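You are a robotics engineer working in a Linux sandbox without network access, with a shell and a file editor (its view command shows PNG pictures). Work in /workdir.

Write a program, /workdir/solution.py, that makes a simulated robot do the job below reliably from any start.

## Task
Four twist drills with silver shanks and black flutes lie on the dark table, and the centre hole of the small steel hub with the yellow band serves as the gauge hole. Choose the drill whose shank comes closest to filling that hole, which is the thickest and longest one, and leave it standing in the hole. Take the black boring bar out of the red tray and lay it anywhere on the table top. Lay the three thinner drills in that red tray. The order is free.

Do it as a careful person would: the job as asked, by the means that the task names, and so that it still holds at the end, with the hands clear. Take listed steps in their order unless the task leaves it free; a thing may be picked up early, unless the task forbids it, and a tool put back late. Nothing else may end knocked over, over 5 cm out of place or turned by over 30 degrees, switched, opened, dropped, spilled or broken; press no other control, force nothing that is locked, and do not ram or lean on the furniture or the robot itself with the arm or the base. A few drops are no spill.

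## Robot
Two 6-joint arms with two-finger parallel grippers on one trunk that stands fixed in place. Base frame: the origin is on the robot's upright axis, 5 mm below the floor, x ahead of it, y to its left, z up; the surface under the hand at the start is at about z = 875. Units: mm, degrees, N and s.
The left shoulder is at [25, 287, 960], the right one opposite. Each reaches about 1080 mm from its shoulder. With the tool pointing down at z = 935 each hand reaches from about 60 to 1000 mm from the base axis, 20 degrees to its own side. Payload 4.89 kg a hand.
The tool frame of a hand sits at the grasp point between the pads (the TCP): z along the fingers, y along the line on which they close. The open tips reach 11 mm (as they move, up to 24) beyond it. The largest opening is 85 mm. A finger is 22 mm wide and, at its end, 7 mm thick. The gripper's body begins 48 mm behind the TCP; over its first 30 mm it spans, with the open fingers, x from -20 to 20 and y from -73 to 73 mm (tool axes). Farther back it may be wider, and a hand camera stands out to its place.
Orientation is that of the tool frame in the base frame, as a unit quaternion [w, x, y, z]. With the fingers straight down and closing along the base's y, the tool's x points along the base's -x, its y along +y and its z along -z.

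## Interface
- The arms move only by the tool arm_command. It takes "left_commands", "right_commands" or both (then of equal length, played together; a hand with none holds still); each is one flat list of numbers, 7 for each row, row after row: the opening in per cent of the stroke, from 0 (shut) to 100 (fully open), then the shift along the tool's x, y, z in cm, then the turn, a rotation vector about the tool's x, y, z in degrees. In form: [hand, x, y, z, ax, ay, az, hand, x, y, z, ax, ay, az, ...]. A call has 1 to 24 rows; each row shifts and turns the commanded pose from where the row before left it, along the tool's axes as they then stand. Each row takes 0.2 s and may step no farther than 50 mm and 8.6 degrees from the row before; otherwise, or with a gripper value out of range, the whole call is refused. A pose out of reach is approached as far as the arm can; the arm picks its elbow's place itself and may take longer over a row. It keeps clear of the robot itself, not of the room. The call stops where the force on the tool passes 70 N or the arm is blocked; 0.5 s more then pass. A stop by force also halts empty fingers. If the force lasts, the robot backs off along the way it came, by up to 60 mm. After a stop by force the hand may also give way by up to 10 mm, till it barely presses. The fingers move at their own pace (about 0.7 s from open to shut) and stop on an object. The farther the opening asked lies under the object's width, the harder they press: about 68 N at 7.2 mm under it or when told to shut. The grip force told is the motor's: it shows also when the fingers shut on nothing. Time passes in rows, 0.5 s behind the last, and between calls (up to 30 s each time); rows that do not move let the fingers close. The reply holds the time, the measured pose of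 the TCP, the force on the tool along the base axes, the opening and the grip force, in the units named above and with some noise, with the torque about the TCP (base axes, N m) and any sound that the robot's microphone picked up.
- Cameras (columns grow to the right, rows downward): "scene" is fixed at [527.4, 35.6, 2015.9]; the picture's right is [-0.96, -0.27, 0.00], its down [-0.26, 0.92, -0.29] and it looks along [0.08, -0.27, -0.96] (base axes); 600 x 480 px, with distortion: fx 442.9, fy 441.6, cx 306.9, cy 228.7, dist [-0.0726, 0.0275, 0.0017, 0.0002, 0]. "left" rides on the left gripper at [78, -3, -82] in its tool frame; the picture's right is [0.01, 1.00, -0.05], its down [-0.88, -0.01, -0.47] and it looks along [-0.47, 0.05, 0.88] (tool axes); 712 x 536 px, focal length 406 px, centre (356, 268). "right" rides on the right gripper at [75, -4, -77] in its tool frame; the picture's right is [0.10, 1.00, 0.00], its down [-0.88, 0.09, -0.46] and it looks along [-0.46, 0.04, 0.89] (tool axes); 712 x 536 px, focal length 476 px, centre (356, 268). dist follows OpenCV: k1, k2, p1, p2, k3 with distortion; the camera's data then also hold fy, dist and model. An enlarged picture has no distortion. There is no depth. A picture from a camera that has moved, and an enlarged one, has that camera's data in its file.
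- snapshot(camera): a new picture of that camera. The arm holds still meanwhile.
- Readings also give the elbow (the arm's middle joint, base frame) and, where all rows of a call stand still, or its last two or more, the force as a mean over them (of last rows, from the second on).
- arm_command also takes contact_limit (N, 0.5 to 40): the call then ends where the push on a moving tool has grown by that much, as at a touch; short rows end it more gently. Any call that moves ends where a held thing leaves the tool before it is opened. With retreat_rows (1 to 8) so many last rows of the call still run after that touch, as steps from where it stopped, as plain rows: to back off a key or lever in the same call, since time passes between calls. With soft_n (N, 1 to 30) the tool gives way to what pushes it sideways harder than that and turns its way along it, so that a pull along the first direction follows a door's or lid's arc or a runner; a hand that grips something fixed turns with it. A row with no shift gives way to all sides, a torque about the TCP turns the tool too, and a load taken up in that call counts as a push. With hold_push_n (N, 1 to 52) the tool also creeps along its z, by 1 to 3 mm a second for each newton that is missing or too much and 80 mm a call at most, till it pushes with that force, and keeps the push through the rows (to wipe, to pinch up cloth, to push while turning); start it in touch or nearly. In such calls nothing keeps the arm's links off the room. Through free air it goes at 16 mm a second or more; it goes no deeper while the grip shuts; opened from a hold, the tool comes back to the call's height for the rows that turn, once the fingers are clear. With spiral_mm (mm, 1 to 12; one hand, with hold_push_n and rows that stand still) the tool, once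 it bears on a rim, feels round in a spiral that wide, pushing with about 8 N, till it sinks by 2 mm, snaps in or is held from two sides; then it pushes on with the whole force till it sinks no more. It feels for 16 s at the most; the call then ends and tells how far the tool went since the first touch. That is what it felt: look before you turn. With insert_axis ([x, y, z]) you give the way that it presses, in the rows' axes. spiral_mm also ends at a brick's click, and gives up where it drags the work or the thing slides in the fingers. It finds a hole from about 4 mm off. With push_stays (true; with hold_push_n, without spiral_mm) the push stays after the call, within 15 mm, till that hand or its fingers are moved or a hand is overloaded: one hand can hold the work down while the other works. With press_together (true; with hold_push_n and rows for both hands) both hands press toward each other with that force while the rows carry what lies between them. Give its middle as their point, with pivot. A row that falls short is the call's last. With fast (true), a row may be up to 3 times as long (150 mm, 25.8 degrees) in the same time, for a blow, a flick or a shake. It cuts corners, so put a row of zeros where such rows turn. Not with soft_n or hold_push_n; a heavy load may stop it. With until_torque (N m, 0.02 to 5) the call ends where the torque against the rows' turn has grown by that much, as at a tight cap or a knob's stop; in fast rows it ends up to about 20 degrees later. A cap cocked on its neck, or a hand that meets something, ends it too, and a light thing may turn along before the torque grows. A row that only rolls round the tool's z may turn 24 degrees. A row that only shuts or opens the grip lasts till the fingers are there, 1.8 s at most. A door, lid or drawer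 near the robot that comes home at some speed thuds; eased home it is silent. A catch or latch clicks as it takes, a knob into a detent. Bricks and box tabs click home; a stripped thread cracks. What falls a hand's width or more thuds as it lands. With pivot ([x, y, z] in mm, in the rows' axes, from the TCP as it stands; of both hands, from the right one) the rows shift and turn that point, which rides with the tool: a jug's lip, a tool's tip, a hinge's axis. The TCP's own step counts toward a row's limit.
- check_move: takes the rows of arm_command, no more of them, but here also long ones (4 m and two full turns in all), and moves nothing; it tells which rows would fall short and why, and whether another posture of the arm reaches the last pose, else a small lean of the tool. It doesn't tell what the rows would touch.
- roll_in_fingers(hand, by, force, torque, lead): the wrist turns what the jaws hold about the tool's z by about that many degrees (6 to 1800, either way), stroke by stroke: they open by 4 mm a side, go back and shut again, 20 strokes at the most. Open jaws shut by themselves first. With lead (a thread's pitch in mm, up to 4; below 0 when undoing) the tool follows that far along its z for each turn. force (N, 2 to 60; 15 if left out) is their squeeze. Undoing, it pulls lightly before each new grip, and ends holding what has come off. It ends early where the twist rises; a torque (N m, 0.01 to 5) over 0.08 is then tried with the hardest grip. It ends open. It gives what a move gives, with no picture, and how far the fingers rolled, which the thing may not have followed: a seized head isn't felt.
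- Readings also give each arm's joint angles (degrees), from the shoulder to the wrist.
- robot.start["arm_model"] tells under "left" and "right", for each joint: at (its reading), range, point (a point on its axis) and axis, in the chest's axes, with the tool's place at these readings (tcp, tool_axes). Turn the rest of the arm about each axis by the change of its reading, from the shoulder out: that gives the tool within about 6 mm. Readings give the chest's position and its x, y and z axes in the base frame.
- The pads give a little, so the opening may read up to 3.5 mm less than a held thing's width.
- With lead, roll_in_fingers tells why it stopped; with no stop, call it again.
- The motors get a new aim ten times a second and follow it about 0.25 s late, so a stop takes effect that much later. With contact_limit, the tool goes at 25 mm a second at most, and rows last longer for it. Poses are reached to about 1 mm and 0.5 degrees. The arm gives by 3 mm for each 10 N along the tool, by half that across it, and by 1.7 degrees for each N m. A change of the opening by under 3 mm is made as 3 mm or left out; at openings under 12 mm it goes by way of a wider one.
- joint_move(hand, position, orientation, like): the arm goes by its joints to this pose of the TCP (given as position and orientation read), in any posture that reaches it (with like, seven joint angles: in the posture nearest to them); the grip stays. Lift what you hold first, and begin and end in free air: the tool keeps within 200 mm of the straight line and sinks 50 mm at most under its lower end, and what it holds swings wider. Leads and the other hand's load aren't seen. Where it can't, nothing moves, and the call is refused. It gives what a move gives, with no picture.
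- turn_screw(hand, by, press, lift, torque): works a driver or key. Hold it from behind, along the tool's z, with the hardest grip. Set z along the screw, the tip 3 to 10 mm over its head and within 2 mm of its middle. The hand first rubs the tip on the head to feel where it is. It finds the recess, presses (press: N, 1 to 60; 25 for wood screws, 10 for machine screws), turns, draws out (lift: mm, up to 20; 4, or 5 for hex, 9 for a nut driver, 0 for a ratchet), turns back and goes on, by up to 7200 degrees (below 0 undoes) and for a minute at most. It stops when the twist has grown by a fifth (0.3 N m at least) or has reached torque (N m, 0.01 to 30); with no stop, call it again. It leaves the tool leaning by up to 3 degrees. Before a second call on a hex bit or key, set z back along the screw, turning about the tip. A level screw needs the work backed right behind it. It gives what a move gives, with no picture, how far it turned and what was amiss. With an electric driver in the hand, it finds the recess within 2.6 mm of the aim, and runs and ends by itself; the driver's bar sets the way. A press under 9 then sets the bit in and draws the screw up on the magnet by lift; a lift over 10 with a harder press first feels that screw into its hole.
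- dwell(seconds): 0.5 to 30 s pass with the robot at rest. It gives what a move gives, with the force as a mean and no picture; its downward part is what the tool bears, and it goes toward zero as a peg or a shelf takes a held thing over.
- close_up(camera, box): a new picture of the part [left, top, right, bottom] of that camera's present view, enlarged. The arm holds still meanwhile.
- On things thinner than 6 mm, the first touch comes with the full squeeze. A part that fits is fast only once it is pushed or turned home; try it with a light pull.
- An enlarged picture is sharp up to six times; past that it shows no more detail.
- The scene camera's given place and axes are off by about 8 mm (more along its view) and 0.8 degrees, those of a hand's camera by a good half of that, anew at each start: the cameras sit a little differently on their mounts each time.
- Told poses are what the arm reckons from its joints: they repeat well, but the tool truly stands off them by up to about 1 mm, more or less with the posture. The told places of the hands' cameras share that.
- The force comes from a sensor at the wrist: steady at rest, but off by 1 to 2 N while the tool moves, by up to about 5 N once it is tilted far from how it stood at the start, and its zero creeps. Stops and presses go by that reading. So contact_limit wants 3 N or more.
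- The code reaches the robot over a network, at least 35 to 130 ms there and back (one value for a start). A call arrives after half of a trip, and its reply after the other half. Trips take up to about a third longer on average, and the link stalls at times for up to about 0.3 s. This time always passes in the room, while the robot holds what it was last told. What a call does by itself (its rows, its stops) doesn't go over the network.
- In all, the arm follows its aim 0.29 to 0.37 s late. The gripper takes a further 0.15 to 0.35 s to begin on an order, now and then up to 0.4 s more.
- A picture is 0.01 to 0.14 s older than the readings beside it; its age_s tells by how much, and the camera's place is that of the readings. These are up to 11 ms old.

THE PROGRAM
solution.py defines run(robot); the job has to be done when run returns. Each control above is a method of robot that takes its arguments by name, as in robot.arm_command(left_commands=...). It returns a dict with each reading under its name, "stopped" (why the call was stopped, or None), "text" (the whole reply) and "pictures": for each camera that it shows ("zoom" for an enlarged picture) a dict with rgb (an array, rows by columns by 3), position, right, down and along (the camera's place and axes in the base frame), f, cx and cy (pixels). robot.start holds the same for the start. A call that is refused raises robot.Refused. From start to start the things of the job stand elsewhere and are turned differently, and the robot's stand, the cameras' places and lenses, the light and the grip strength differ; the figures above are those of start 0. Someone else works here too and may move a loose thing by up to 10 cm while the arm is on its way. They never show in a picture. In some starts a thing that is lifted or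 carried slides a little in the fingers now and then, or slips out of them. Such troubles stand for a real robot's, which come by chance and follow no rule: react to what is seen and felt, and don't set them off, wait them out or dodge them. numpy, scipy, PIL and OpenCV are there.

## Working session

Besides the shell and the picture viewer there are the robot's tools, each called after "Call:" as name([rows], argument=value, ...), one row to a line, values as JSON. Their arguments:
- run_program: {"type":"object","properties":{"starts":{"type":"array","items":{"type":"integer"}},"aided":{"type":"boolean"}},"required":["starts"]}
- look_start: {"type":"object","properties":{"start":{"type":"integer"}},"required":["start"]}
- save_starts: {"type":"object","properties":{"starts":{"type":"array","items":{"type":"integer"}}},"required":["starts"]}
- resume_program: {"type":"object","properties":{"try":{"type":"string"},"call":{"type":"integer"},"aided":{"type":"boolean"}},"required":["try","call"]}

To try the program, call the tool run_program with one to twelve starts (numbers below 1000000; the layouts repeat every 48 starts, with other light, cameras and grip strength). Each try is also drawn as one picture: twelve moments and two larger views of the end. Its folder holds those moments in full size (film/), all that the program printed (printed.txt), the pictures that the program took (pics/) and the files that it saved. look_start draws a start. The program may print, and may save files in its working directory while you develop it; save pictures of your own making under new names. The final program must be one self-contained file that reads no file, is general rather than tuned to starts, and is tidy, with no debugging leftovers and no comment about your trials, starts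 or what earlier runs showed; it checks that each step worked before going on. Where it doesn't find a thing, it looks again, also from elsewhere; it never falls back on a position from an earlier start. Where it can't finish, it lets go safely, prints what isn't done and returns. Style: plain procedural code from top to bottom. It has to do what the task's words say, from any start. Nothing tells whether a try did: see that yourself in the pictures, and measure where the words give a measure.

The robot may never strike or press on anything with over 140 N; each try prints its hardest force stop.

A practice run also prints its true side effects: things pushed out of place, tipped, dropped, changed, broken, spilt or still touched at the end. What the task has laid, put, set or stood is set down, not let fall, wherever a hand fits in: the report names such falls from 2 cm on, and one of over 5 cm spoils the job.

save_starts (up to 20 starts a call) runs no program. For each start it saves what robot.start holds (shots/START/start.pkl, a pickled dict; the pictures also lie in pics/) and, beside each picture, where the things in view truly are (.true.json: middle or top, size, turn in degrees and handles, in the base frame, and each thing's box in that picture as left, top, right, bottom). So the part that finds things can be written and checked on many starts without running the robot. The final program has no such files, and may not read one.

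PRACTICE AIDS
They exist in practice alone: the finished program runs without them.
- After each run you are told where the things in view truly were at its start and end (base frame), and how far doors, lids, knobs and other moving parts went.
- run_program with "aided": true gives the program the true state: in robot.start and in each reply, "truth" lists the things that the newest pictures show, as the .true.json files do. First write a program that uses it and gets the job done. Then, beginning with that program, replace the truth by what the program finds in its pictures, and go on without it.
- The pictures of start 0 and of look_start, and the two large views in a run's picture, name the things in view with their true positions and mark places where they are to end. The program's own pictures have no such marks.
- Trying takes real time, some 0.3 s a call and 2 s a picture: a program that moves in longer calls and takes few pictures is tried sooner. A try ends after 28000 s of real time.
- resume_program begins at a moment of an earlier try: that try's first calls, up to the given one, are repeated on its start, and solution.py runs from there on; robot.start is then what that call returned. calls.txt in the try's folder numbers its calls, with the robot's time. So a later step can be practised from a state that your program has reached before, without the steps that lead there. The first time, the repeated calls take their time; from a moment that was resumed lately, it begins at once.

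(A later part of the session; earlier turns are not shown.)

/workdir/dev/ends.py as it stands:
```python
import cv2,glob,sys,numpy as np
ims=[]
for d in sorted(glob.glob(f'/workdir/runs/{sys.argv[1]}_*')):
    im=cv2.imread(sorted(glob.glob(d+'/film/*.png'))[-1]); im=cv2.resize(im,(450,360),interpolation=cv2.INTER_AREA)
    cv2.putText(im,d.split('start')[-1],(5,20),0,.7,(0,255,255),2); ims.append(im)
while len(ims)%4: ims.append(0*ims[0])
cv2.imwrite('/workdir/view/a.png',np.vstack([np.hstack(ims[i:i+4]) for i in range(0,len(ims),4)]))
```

View /workdir/view/a.png

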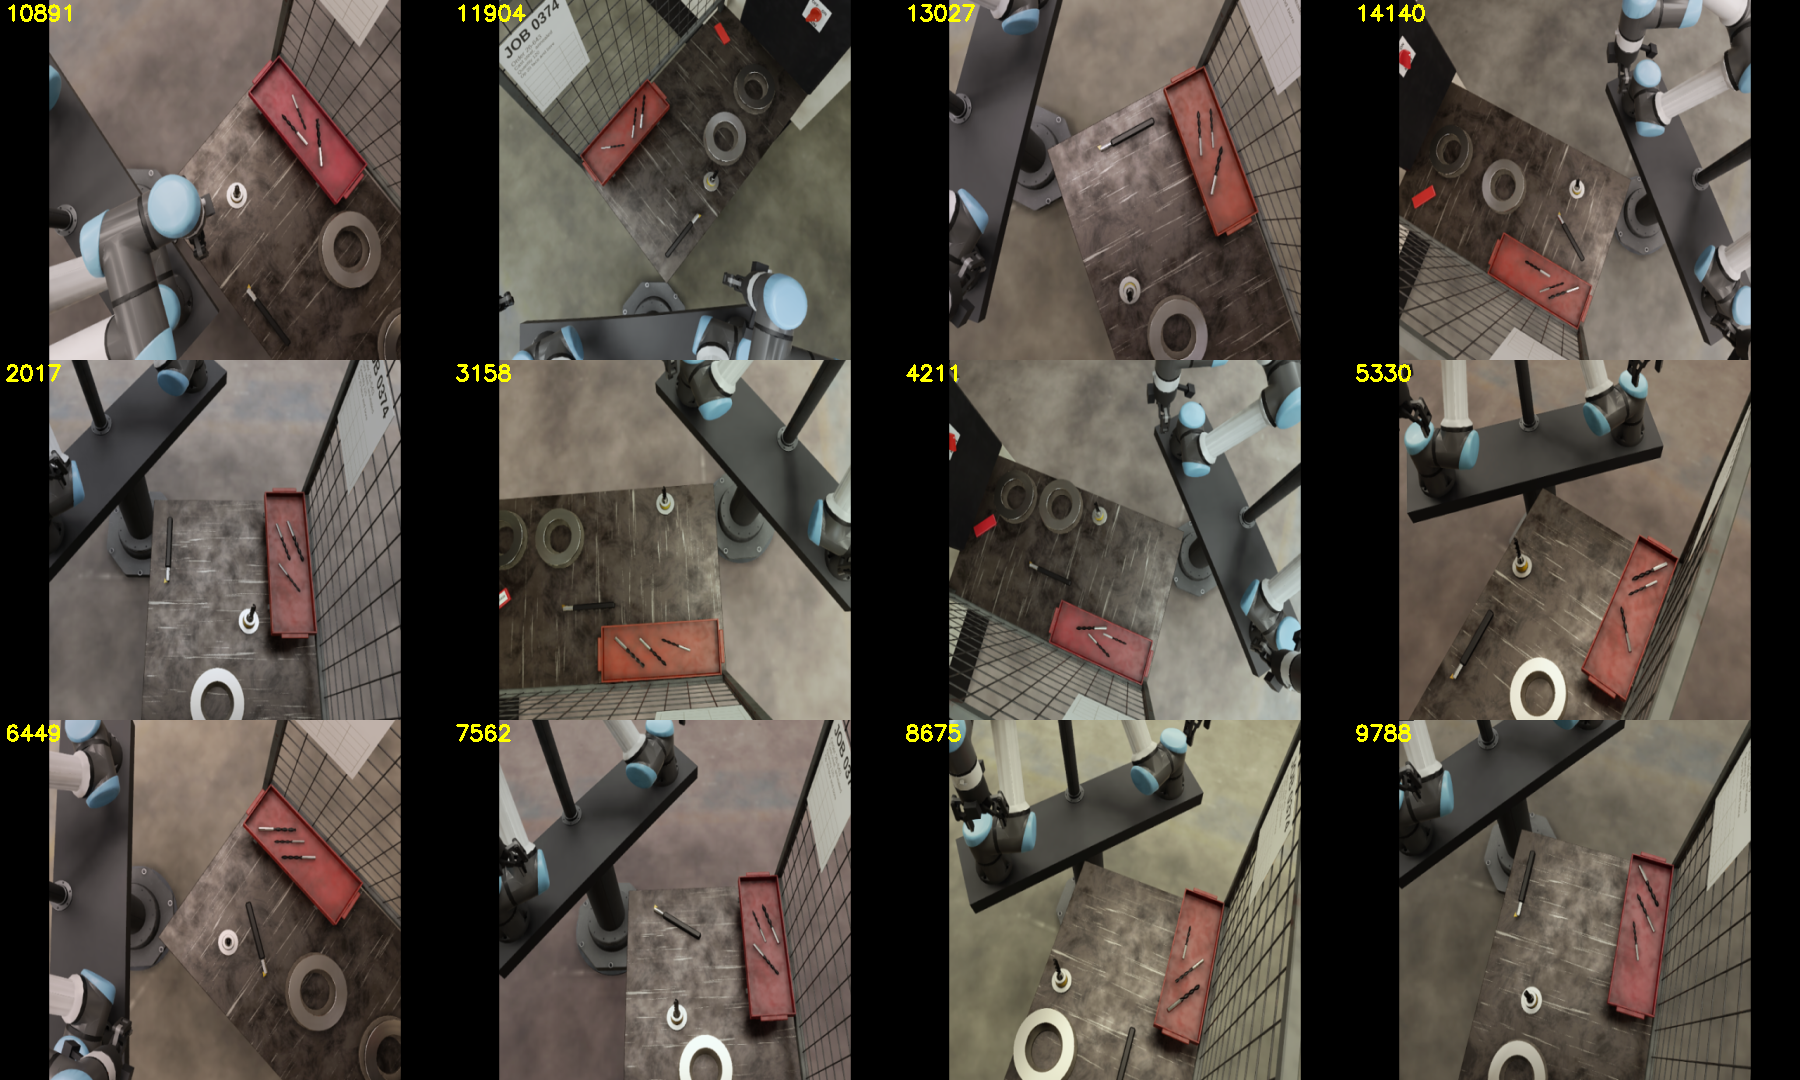

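Call:
run_program(starts=[280066,281051,474231,512514,332043,867344,341292,304920,328861,621977,489151,53135])

```text
start 280066: the program ran to its end; ended at 331 s after 155 calls; force stops 0; side effects: none; picture: runs/024_start280066/film.png
truly, at the start (base frame, mm): boring bar middle [716.0, 152.0, 968.0], turned -51.0 degrees; bay 7 table top [740.0, -286.0, 874.0], turned -139.0 degrees; twist drill middle [422.0, 28.0, 879.0], turned -135.0 degrees; red tool tray top [769.0, 92.0, 959.0], turned -49.0 degrees; twist drill middle [526.0, -2.0, 878.0], turned -117.0 degrees; twist drill middle [672.0, 18.0, 877.0], turned 179.0 degrees; twist drill middle [576.0, -122.0, 881.0], turned -127.0 degrees; hub bore top [697.0, -139.0, 884.0], turned 16.0 degrees; leak master hub middle [697.0, -139.0, 896.0], turned -6.0 degrees; job card middle [764.0, 220.0, 1424.0], turned -49.0 degrees; carrier casting middle [731.0, -379.0, 893.0], turned -18.0 degrees; red tool tray middle [769.0, 92.0, 969.0], turned -49.0 degrees
truly, at the end (base frame, mm): boring bar middle [875.0, -229.0, 883.0], turned -49.0 degrees; bay 7 table top [740.0, -286.0, 874.0], turned -139.0 degrees; twist drill middle [821.0, 37.0, 964.0], turned 91.0 degrees; red tool tray top [769.0, 92.0, 959.0], turned -49.0 degrees; twist drill middle [788.0, 74.0, 963.0], turned 91.0 degrees; twist drill middle [740.0, 126.0, 962.0], turned 91.0 degrees; twist drill middle [696.0, -142.0, 958.0], turned 176.0 degrees; hub bore top [697.0, -140.0, 884.0], turned 16.0 degrees
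The job is done.

start 281051: the program ran to its end; ended at 287 s after 131 calls; force stops 0; side effects: none; picture: runs/024_start281051/film.png
truly, at the start (base frame, mm): boring bar middle [709.0, 203.0, 972.0], turned -45.0 degrees; bay 7 table top [773.0, -230.0, 877.0], turned -133.0 degrees; twist drill middle [440.0, 83.0, 883.0], turned 49.0 degrees; red tool tray top [767.0, 148.0, 962.0], turned -43.0 degrees; twist drill middle [568.0, 174.0, 882.0], turned 114.0 degrees; twist drill middle [610.0, 70.0, 881.0], turned 68.0 degrees; twist drill middle [623.0, -68.0, 884.0], turned -77.0 degrees; hub bore top [577.0, -206.0, 887.0], turned 51.0 degrees; leak master hub middle [577.0, -206.0, 900.0], turned 29.0 degrees; job card middle [750.0, 276.0, 1427.0], turned -43.0 degrees; red tool tray middle [767.0, 148.0, 972.0], turned -43.0 degrees
truly, at the end (base frame, mm): boring bar middle [826.0, -91.0, 887.0], turned -13.0 degrees; bay 7 table top [773.0, -230.0, 877.0], turned -133.0 degrees; twist drill middle [780.0, 97.0, 968.0], turned -23.0 degrees; red tool tray top [767.0, 148.0, 962.0], turned -43.0 degrees; twist drill middle [787.0, 132.0, 967.0], turned -23.0 degrees; twist drill middle [712.0, 201.0, 966.0], turned -3.0 degrees; twist drill middle [577.0, -205.0, 961.0], turned -95.0 degrees; hub bore top [577.0, -206.0, 887.0], turned 51.0 degrees
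The job is done.

start 474231: the program ran to its end; ended at 497 s after 246 calls; force stops 0; side effects: none; picture: runs/024_start474231/film.png
truly, at the start (base frame, mm): boring bar middle [710.0, 86.0, 957.0], turned -52.0 degrees; bay 7 table top [722.0, -352.0, 863.0], turned -140.0 degrees; twist drill middle [402.0, -69.0, 868.0], turned -22.0 degrees; red tool tray top [761.0, 25.0, 948.0], turned -50.0 degrees; twist drill middle [599.0, -50.0, 867.0], turned -108.0 degrees; twist drill middle [522.0, -154.0, 866.0], turned 22.0 degrees; twist drill middle [488.0, -290.0, 870.0], turned 50.0 degrees; hub bore top [567.0, -303.0, 873.0], turned -44.0 degrees; leak master hub middle [567.0, -303.0, 885.0], turned -67.0 degrees; red tool tray middle [761.0, 25.0, 958.0], turned -50.0 degrees; carrier casting middle [655.0, -443.0, 882.0], turned -51.0 degrees; job card middle [759.0, 153.0, 1413.0], turned -50.0 degrees
truly, at the end (base frame, mm): boring bar middle [827.0, -258.0, 872.0], turned -50.0 degrees; bay 7 table top [722.0, -352.0, 863.0], turned -140.0 degrees; twist drill middle [734.0, 61.0, 953.0], turned -50.0 degrees; red tool tray top [761.0, 25.0, 948.0], turned -50.0 degrees; twist drill middle [794.0, -12.0, 952.0], turned 89.0 degrees; twist drill middle [726.0, 26.0, 951.0], turned 130.0 degrees; twist drill middle [566.0, -301.0, 947.0], turned 30.0 degrees; hub bore top [567.0, -303.0, 873.0], turned -44.0 degrees
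The boring bar has slipped out of the fingers.
The second drill has slipped out of the fingers.
The third drill has slipped out of the fingers.
The third drill has slipped out of the fingers.
The job is done.

start 512514: the program ran to its end; ended at 525 s after 259 calls; force stops 0; side effects: none; picture: runs/024_start512514/film.png
truly, at the start (base frame, mm): boring bar middle [722.0, 173.0, 967.0], turned -51.0 degrees; bay 7 table top [742.0, -264.0, 872.0], turned -139.0 degrees; twist drill middle [594.0, 201.0, 878.0], turned -172.0 degrees; red tool tray top [774.0, 113.0, 957.0], turned -49.0 degrees; twist drill middle [629.0, 137.0, 877.0], turned -140.0 degrees; twist drill middle [732.0, 104.0, 876.0], turned -124.0 degrees; twist drill middle [767.0, -69.0, 880.0], turned 178.0 degrees; hub bore top [497.0, 119.0, 882.0], turned 166.0 degrees; leak master hub middle [497.0, 119.0, 895.0], turned 143.0 degrees; red tool tray middle [774.0, 113.0, 967.0], turned -49.0 degrees; job card middle [770.0, 241.0, 1422.0], turned -49.0 degrees
truly, at the end (base frame, mm): boring bar middle [483.0, -176.0, 882.0], turned -49.0 degrees; bay 7 table top [742.0, -264.0, 872.0], turned -139.0 degrees; twist drill middle [689.0, 173.0, 963.0], turned 130.0 degrees; red tool tray top [774.0, 113.0, 957.0], turned -49.0 degrees; twist drill middle [756.0, 160.0, 962.0], turned 150.0 degrees; twist drill middle [781.0, 87.0, 961.0], turned 131.0 degrees; twist drill middle [493.0, 119.0, 956.0], turned 131.0 degrees
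The thick drill has slipped out of the fingers.
The thick drill has slipped out of the fingers.
The thick drill has slipped out of the fingers.
The job is done.

start 332043: the program ran to its end; ended at 446 s after 218 calls; force stops 0; side effects: none; picture: runs/024_start332043/film.png
truly, at the start (base frame, mm): boring bar middle [830.0, 132.0, 975.0], turned -50.0 degrees; bay 7 table top [860.0, -305.0, 880.0], turned -138.0 degrees; twist drill middle [584.0, -12.0, 885.0], turned -86.0 degrees; red tool tray top [883.0, 72.0, 965.0], turned -48.0 degrees; twist drill middle [708.0, 62.0, 885.0], turned 58.0 degrees; twist drill middle [804.0, 32.0, 884.0], turned -66.0 degrees; twist drill middle [862.0, -127.0, 887.0], turned 44.0 degrees; hub bore top [658.0, -141.0, 890.0], turned 15.0 degrees; leak master hub middle [658.0, -141.0, 902.0], turned -7.0 degrees; red tool tray middle [883.0, 72.0, 975.0], turned -48.0 degrees
truly, at the end (base frame, mm): boring bar middle [749.0, -153.0, 890.0], turned -78.0 degrees; bay 7 table top [860.0, -305.0, 880.0], turned -138.0 degrees; twist drill middle [952.0, -2.0, 970.0], turned -9.0 degrees; red tool tray top [884.0, 72.0, 965.0], turned -48.0 degrees; twist drill middle [896.0, 56.0, 970.0], turned -8.0 degrees; twist drill middle [853.0, 110.0, 969.0], turned -8.0 degrees; twist drill middle [659.0, -140.0, 964.0], turned 74.0 degrees; hub bore top [658.0, -141.0, 890.0], turned 15.0 degrees
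The thin drill has slipped out of the fingers.
The thin drill has slipped out of the fingers.
The second drill has slipped out of the fingers.
The job is done.

start 867344: the program ran to its end; ended at 277 s after 129 calls; force stops 0; side effects: none; picture: runs/024_start867344/film.png
truly, at the start (base frame, mm): boring bar middle [692.0, 244.0, 957.0], turned -42.0 degrees; bay 7 table top [781.0, -185.0, 862.0], turned -130.0 degrees; twist drill middle [468.0, 26.0, 867.0], turned -53.0 degrees; red tool tray top [753.0, 193.0, 947.0], turned -40.0 degrees; twist drill middle [545.0, 103.0, 866.0], turned -116.0 degrees; twist drill middle [582.0, 44.0, 865.0], turned 96.0 degrees; twist drill middle [650.0, -35.0, 869.0], turned -120.0 degrees; hub bore top [778.0, -64.0, 872.0], turned -135.0 degrees; job card middle [729.0, 319.0, 1412.0], turned -40.0 degrees; leak master hub middle [778.0, -64.0, 884.0], turned -157.0 degrees; red tool tray middle [753.0, 193.0, 957.0], turned -40.0 degrees; carrier casting middle [825.0, -352.0, 881.0], turned 9.0 degrees
truly, at the end (base frame, mm): boring bar middle [577.0, -195.0, 872.0], turned -40.0 degrees; bay 7 table top [781.0, -185.0, 862.0], turned -130.0 degrees; twist drill middle [786.0, 161.0, 952.0], turned -2.0 degrees; red tool tray top [753.0, 193.0, 947.0], turned -40.0 degrees; twist drill middle [722.0, 200.0, 951.0], turned 180.0 degrees; twist drill middle [693.0, 243.0, 950.0], turned 0.0 degrees; twist drill middle [777.0, -62.0, 946.0], turned 163.0 degrees; hub bore top [778.0, -63.0, 872.0], turned -134.0 degrees
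The job is done.

start 341292: the program ran to its end; ended at 373 s after 174 calls; force stops 0; side effects: none; picture: runs/024_start341292/film.png
truly, at the start (base frame, mm): boring bar middle [740.0, 141.0, 969.0], turned -50.0 degrees; bay 7 table top [770.0, -296.0, 874.0], turned -138.0 degrees; twist drill middle [586.0, 131.0, 880.0], turned 32.0 degrees; red tool tray top [794.0, 82.0, 959.0], turned -48.0 degrees; twist drill middle [663.0, 113.0, 879.0], turned 77.0 degrees; twist drill middle [732.0, 69.0, 878.0], turned -141.0 degrees; twist drill middle [786.0, -50.0, 882.0], turned 134.0 degrees; hub bore top [698.0, -173.0, 884.0], turned 57.0 degrees; leak master hub middle [698.0, -173.0, 897.0], turned 34.0 degrees; red tool tray middle [794.0, 82.0, 969.0], turned -48.0 degrees; job card middle [787.0, 210.0, 1424.0], turned -48.0 degrees
truly, at the end (base frame, mm): boring bar middle [445.0, -144.0, 884.0], turned -48.0 degrees; bay 7 table top [770.0, -296.0, 874.0], turned -138.0 degrees; twist drill middle [808.0, 107.0, 965.0], turned -28.0 degrees; red tool tray top [794.0, 82.0, 959.0], turned -48.0 degrees; twist drill middle [824.0, 47.0, 964.0], turned -7.0 degrees; twist drill middle [753.0, 111.0, 963.0], turned 132.0 degrees; twist drill middle [699.0, -173.0, 958.0], turned 93.0 degrees; hub bore top [699.0, -173.0, 884.0], turned 57.0 degrees
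truly, parts that move: mill 6 emergency stop slides from 0 (shut) to 9 (open) mm: 0 at the start, 0 to 0 on the way, 0 at the end; mill 6 main switch turns from 0 (shut) to 90 (open) degrees: 90 at the start, 90 to 90 on the way, 90 at the end
The job is done.

start 304920: the program ran to its end; ended at 400 s after 183 calls; force stops 0; side effects: none; picture: runs/024_start304920/film.png
truly, at the start (base frame, mm): boring bar middle [687.0, -289.0, 959.0], turned -85.0 degrees; bay 7 table top [459.0, -663.0, 864.0], turned -173.0 degrees; twist drill middle [451.0, -232.0, 869.0], turned -145.0 degrees; red tool tray top [697.0, -368.0, 949.0], turned -83.0 degrees; twist drill middle [609.0, -295.0, 868.0], turned -166.0 degrees; twist drill middle [623.0, -347.0, 867.0], turned -179.0 degrees; twist drill middle [605.0, -469.0, 871.0], turned 108.0 degrees; hub bore top [288.0, -506.0, 874.0], turned 116.0 degrees; leak master hub middle [288.0, -506.0, 886.0], turned 94.0 degrees; carrier casting middle [529.0, -740.0, 886.0], turned -54.0 degrees; red tool tray middle [697.0, -368.0, 959.0], turned -83.0 degrees
truly, at the end (base frame, mm): boring bar middle [493.0, -426.0, 874.0], turned -83.0 degrees; bay 7 table top [459.0, -663.0, 864.0], turned -173.0 degrees; twist drill middle [706.0, -416.0, 954.0], turned -43.0 degrees; red tool tray top [699.0, -368.0, 949.0], turned -83.0 degrees; twist drill middle [688.0, -269.0, 953.0], turned 135.0 degrees; twist drill middle [696.0, -342.0, 952.0], turned 137.0 degrees; twist drill middle [288.0, -505.0, 948.0], turned 36.0 degrees; hub bore top [288.0, -506.0, 874.0], turned 116.0 degrees; leak master hub middle [288.0, -506.0, 886.0], turned 94.0 degrees
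The job is done.

start 328861: the program ran to its end; ended at 328 s after 150 calls; force stops 0; side effects: none; picture: runs/024_start328861/film.png
truly, at the start (base frame, mm): boring bar middle [356.0, 648.0, 967.0], turned 2.0 degrees; bay 7 table top [720.0, 405.0, 872.0], turned -86.0 degrees; twist drill middle [250.0, 513.0, 877.0], turned 96.0 degrees; red tool tray top [436.0, 654.0, 957.0], turned 4.0 degrees; twist drill middle [338.0, 494.0, 876.0], turned 51.0 degrees; twist drill middle [428.0, 572.0, 875.0], turned -102.0 degrees; twist drill middle [594.0, 405.0, 879.0], turned -120.0 degrees; hub bore top [365.0, 305.0, 882.0], turned -75.0 degrees; job card middle [330.0, 728.0, 1422.0], turned 4.0 degrees; red tool tray middle [436.0, 654.0, 967.0], turned 4.0 degrees; leak master hub middle [365.0, 305.0, 894.0], turned -97.0 degrees
truly, at the end (base frame, mm): boring bar middle [476.0, 484.0, 882.0], turned -116.0 degrees; bay 7 table top [720.0, 405.0, 872.0], turned -86.0 degrees; twist drill middle [379.0, 678.0, 962.0], turned 24.0 degrees; red tool tray top [436.0, 654.0, 957.0], turned 4.0 degrees; twist drill middle [386.0, 639.0, 961.0], turned -156.0 degrees; twist drill middle [483.0, 658.0, 960.0], turned -135.0 degrees; twist drill middle [366.0, 303.0, 956.0], turned 14.0 degrees; hub bore top [365.0, 305.0, 882.0], turned -75.0 degrees; leak master hub middle [365.0, 305.0, 894.0], turned -97.0 degrees; job card middle [330.0, 728.0, 1422.0], turned 4.0 degrees; red tool tray middle [436.0, 654.0, 967.0], turned 4.0 degrees
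The job is done.

start 621977: the program ran to its end; ended at 345 s after 155 calls; force stops 0; side effects: none; picture: runs/024_start621977/film.png
truly, at the start (base frame, mm): boring bar middle [698.0, 219.0, 975.0], turned -44.0 degrees; bay 7 table top [773.0, -212.0, 880.0], turned -132.0 degrees; twist drill middle [482.0, 91.0, 885.0], turned 75.0 degrees; red tool tray top [757.0, 166.0, 965.0], turned -42.0 degrees; twist drill middle [558.0, 55.0, 885.0], turned -146.0 degrees; twist drill middle [654.0, 137.0, 884.0], turned 75.0 degrees; twist drill middle [631.0, -28.0, 887.0], turned -45.0 degrees; hub bore top [591.0, -203.0, 890.0], turned 54.0 degrees; leak master hub middle [591.0, -203.0, 902.0], turned 32.0 degrees; red tool tray middle [757.0, 166.0, 975.0], turned -42.0 degrees; job card middle [737.0, 293.0, 1430.0], turned -42.0 degrees
truly, at the end (base frame, mm): boring bar middle [863.0, -105.0, 890.0], turned -42.0 degrees; bay 7 table top [773.0, -212.0, 880.0], turned -132.0 degrees; twist drill middle [759.0, 130.0, 970.0], turned 157.0 degrees; red tool tray top [758.0, 166.0, 965.0], turned -42.0 degrees; twist drill middle [704.0, 218.0, 970.0], turned -2.0 degrees; twist drill middle [784.0, 163.0, 969.0], turned -23.0 degrees; twist drill middle [592.0, -202.0, 964.0], turned -22.0 degrees; hub bore top [591.0, -203.0, 890.0], turned 54.0 degrees
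The job is done.

start 489151: the program ran to its end; ended at 319 s after 153 calls; force stops 0; side effects: none; picture: runs/024_start489151/film.png
truly, at the start (base frame, mm): boring bar middle [725.0, 146.0, 974.0], turned -52.0 degrees; bay 7 table top [737.0, -292.0, 880.0], turned -140.0 degrees; twist drill middle [453.0, -26.0, 885.0], turned -130.0 degrees; red tool tray top [776.0, 84.0, 964.0], turned -50.0 degrees; twist drill middle [680.0, 64.0, 884.0], turned -55.0 degrees; twist drill middle [591.0, -127.0, 883.0], turned 97.0 degrees; twist drill middle [516.0, -250.0, 887.0], turned 146.0 degrees; hub bore top [423.0, -135.0, 889.0], turned 171.0 degrees; carrier casting middle [680.0, -370.0, 900.0], turned -1.0 degrees; leak master hub middle [423.0, -135.0, 902.0], turned 149.0 degrees; red tool tray middle [776.0, 84.0, 974.0], turned -50.0 degrees; job card middle [774.0, 213.0, 1429.0], turned -50.0 degrees
truly, at the end (base frame, mm): boring bar middle [804.0, -158.0, 889.0], turned -20.0 degrees; bay 7 table top [737.0, -292.0, 880.0], turned -140.0 degrees; twist drill middle [810.0, 47.0, 970.0], turned 89.0 degrees; red tool tray top [776.0, 85.0, 964.0], turned -50.0 degrees; twist drill middle [777.0, 84.0, 969.0], turned -90.0 degrees; twist drill middle [734.0, 115.0, 968.0], turned 89.0 degrees; twist drill middle [424.0, -134.0, 963.0], turned 120.0 degrees; hub bore top [423.0, -135.0, 889.0], turned 171.0 degrees; leak master hub middle [423.0, -135.0, 902.0], turned 149.0 degrees
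The job is done.

start 53135: the program ran to its end; ended at 456 s after 222 calls; force stops 0; side effects: none; picture: runs/024_start53135/film.png
truly, at the start (base frame, mm): boring bar middle [689.0, 207.0, 957.0], turned -41.0 degrees; bay 7 table top [785.0, -220.0, 863.0], turned -129.0 degrees; twist drill middle [537.0, 142.0, 868.0], turned -113.0 degrees; red tool tray top [751.0, 156.0, 948.0], turned -39.0 degrees; twist drill middle [605.0, 109.0, 867.0], turned -122.0 degrees; twist drill middle [680.0, 106.0, 866.0], turned -73.0 degrees; twist drill middle [706.0, -102.0, 870.0], turned -149.0 degrees; hub bore top [549.0, -170.0, 873.0], turned 53.0 degrees; leak master hub middle [549.0, -170.0, 885.0], turned 31.0 degrees; job card middle [725.0, 283.0, 1413.0], turned -39.0 degrees; red tool tray middle [751.0, 156.0, 958.0], turned -39.0 degrees; carrier casting middle [822.0, -229.0, 885.0], turned -79.0 degrees
truly, at the end (base frame, mm): boring bar middle [519.0, -28.0, 872.0], turned -9.0 degrees; bay 7 table top [785.0, -220.0, 863.0], turned -129.0 degrees; twist drill middle [654.0, 238.0, 953.0], turned -180.0 degrees; red tool tray top [751.0, 156.0, 948.0], turned -39.0 degrees; twist drill middle [695.0, 169.0, 952.0], turned 140.0 degrees; twist drill middle [772.0, 141.0, 951.0], turned -80.0 degrees; twist drill middle [547.0, -170.0, 947.0], turned 129.0 degrees; hub bore top [549.0, -170.0, 873.0], turned 53.0 degrees
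The boring bar has slipped out of the fingers.
The thin drill has slipped out of the fingers.
The job is done.
```

```bash
cd /workdir; python3 dev/ends.py 024; cat runs/02[34]_*/printed.txt | sort | uniq -c; grep -l slipped runs/02[34]_*/printed.txt | wc -l; cmp solution.py dev/final_a.py && cmp solution.py runs/024_start53135/solution.py && echo same; grep -n -i 'start[0-9 ]*[0-9]\|trial\|debug\|DEV\|open(' solution.py; grep -n 'print(' solution.py; python3 - <<'E'
import numpy as np
D={280066:((769,92,959,-49),[(821,37,964,91),(788,74,963,91),(740,126,962,91)]),
281051:((767,148,962,-43),[(780,97,968,-23),(787,132,967,-23),(712,201,966,-3)]),
474231:((761,25,948,-50),[(734,61,953,-50),(794,-12,952,89),(726,26,951,130)]),
512514:((774,113,957,-49),[(689,173,963,130),(756,160,962,150),(781,87,961,131)]),
332043:((884,72,965,-48),[(952,-2,970,-9),(896,56,970,-8),(853,110,969,-8)]),
867344:((753,193,947,-40),[(786,161,952,-2),(722,200,951,180),(693,243,950,0)]),
341292:((794,82,959,-48),[(808,107,965,-28),(824,47,964,-7),(753,111,963,132)]),
304920:((699,-368,949,-83),[(706,-416,954,-43),(688,-269,953,135),(696,-342,952,137)]),
328861:((436,654,957,4),[(379,678,962,24),(386,639,961,-156),(483,658,960,-135)]),
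621977:((758,166,965,-42),[(759,130,970,157),(704,218,970,-2),(784,163,969,-23)]),
489151:((776,85,964,-50),[(810,47,970,89),(777,84,969,-90),(734,115,968,89)]),
53135:((751,156,948,-39),[(654,238,953,-180),(695,169,952,140),(772,141,951,-80)])}
u=lambda a:np.array([np.cos(np.radians(a)),np.sin(np.radians(a))])
for s,(t,ds) in D.items():
    R=np.array([u(t[3]),u(t[3]+90)])
    print(s,round(min(np.min((191,66)-abs(R@(np.subtract(d[:2],t[:2])+k*L/2*u(d[3])))) for d,L in zip(ds,(124,112,100)) for k in(-1,1))),[d[2]-t[2] for d in ds],end='; ')
E
```

```text
      3 The boring bar has slipped out of the fingers.
     24 The job is done.
      3 The second drill has slipped out of the fingers.
      7 The thick drill has slipped out of the fingers.
      3 The thin drill has slipped out of the fingers.
      8 The third drill has slipped out of the fingers.
10
same
1442:        print(f"The {load['name']} has slipped out of the fingers.")
1604:            print(f"A call was refused: {refusal}")
1606:    print("Not in its place: " + ", ".join(undone) if undone else "The job is done.")
280066 23 [5, 4, 3]; 281051 16 [6, 5, 4]; 474231 28 [5, 4, 3]; 512514 28 [6, 5, 4]; 332043 26 [5, 5, 4]; 867344 15 [5, 4, 3]; 341292 18 [6, 5, 4]; 304920 25 [5, 4, 3]; 328861 17 [5, 4, 3]; 621977 20 [5, 5, 4]; 489151 20 [6, 5, 4]; 53135 16 [5, 4, 3]; 
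```

View /workdir/view/a.png

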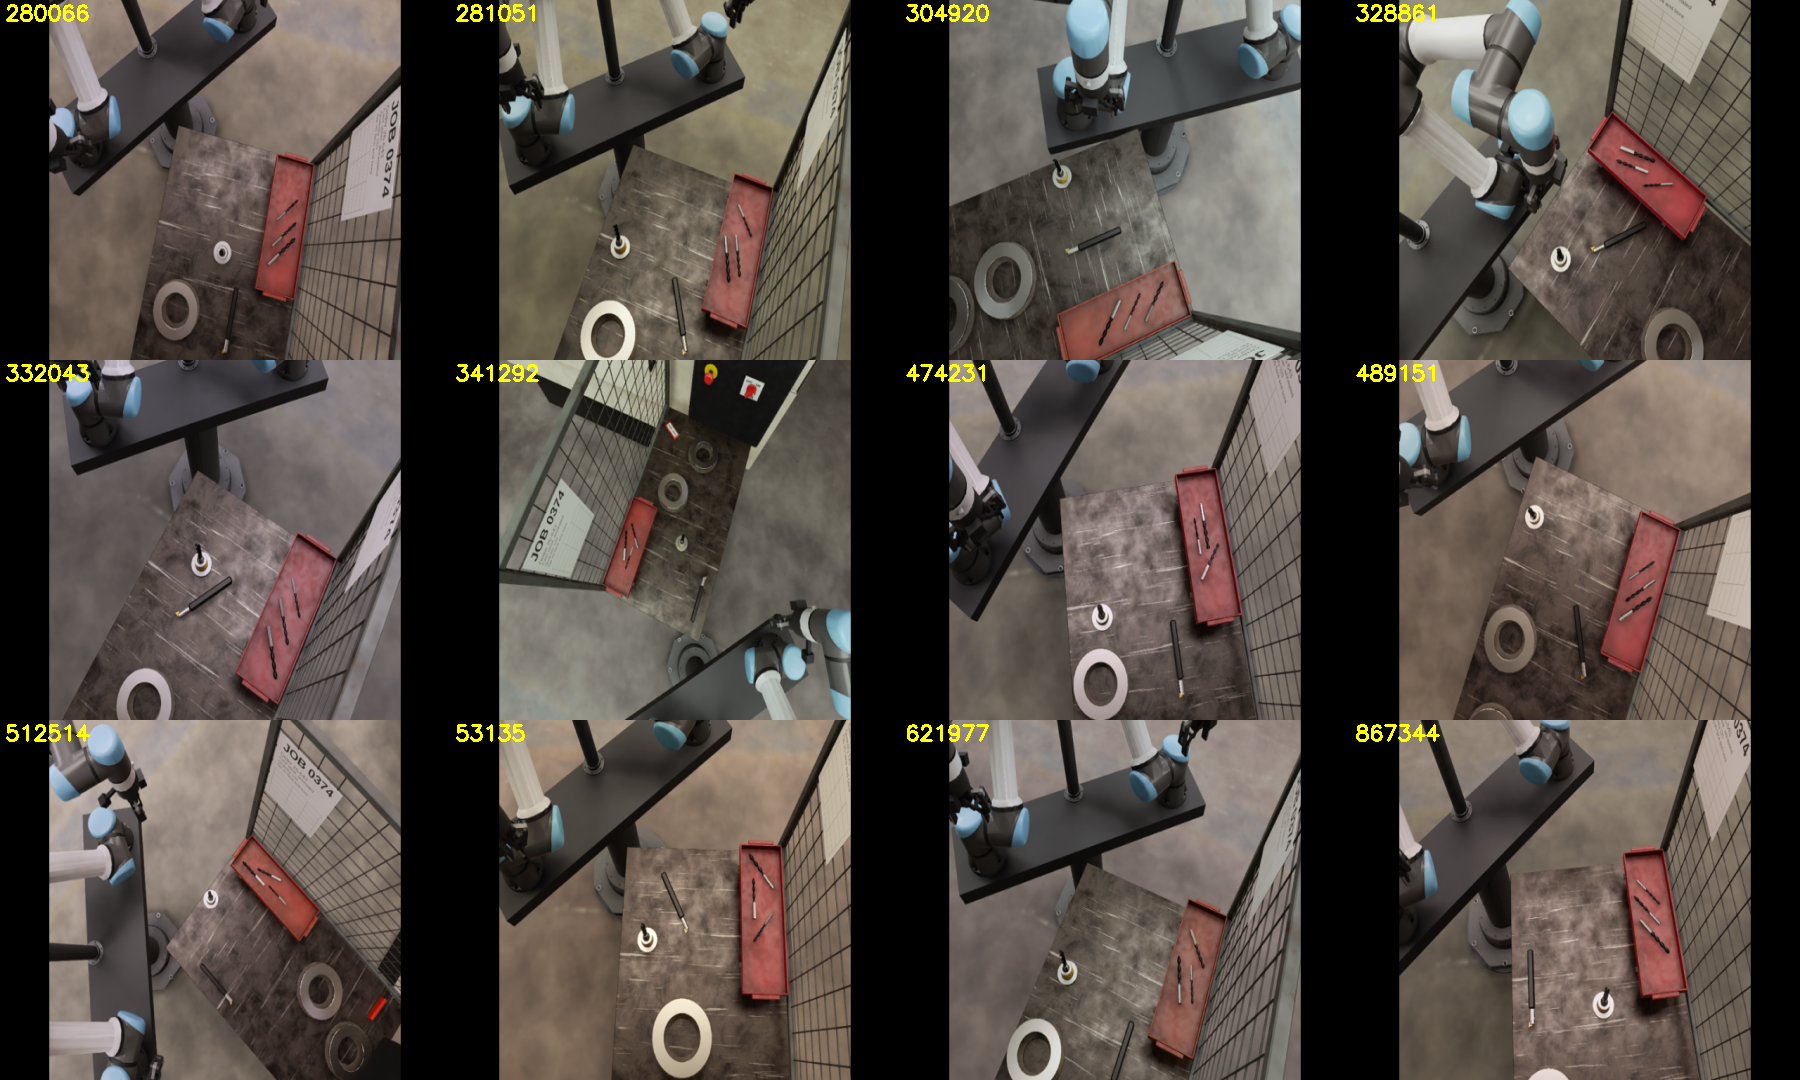

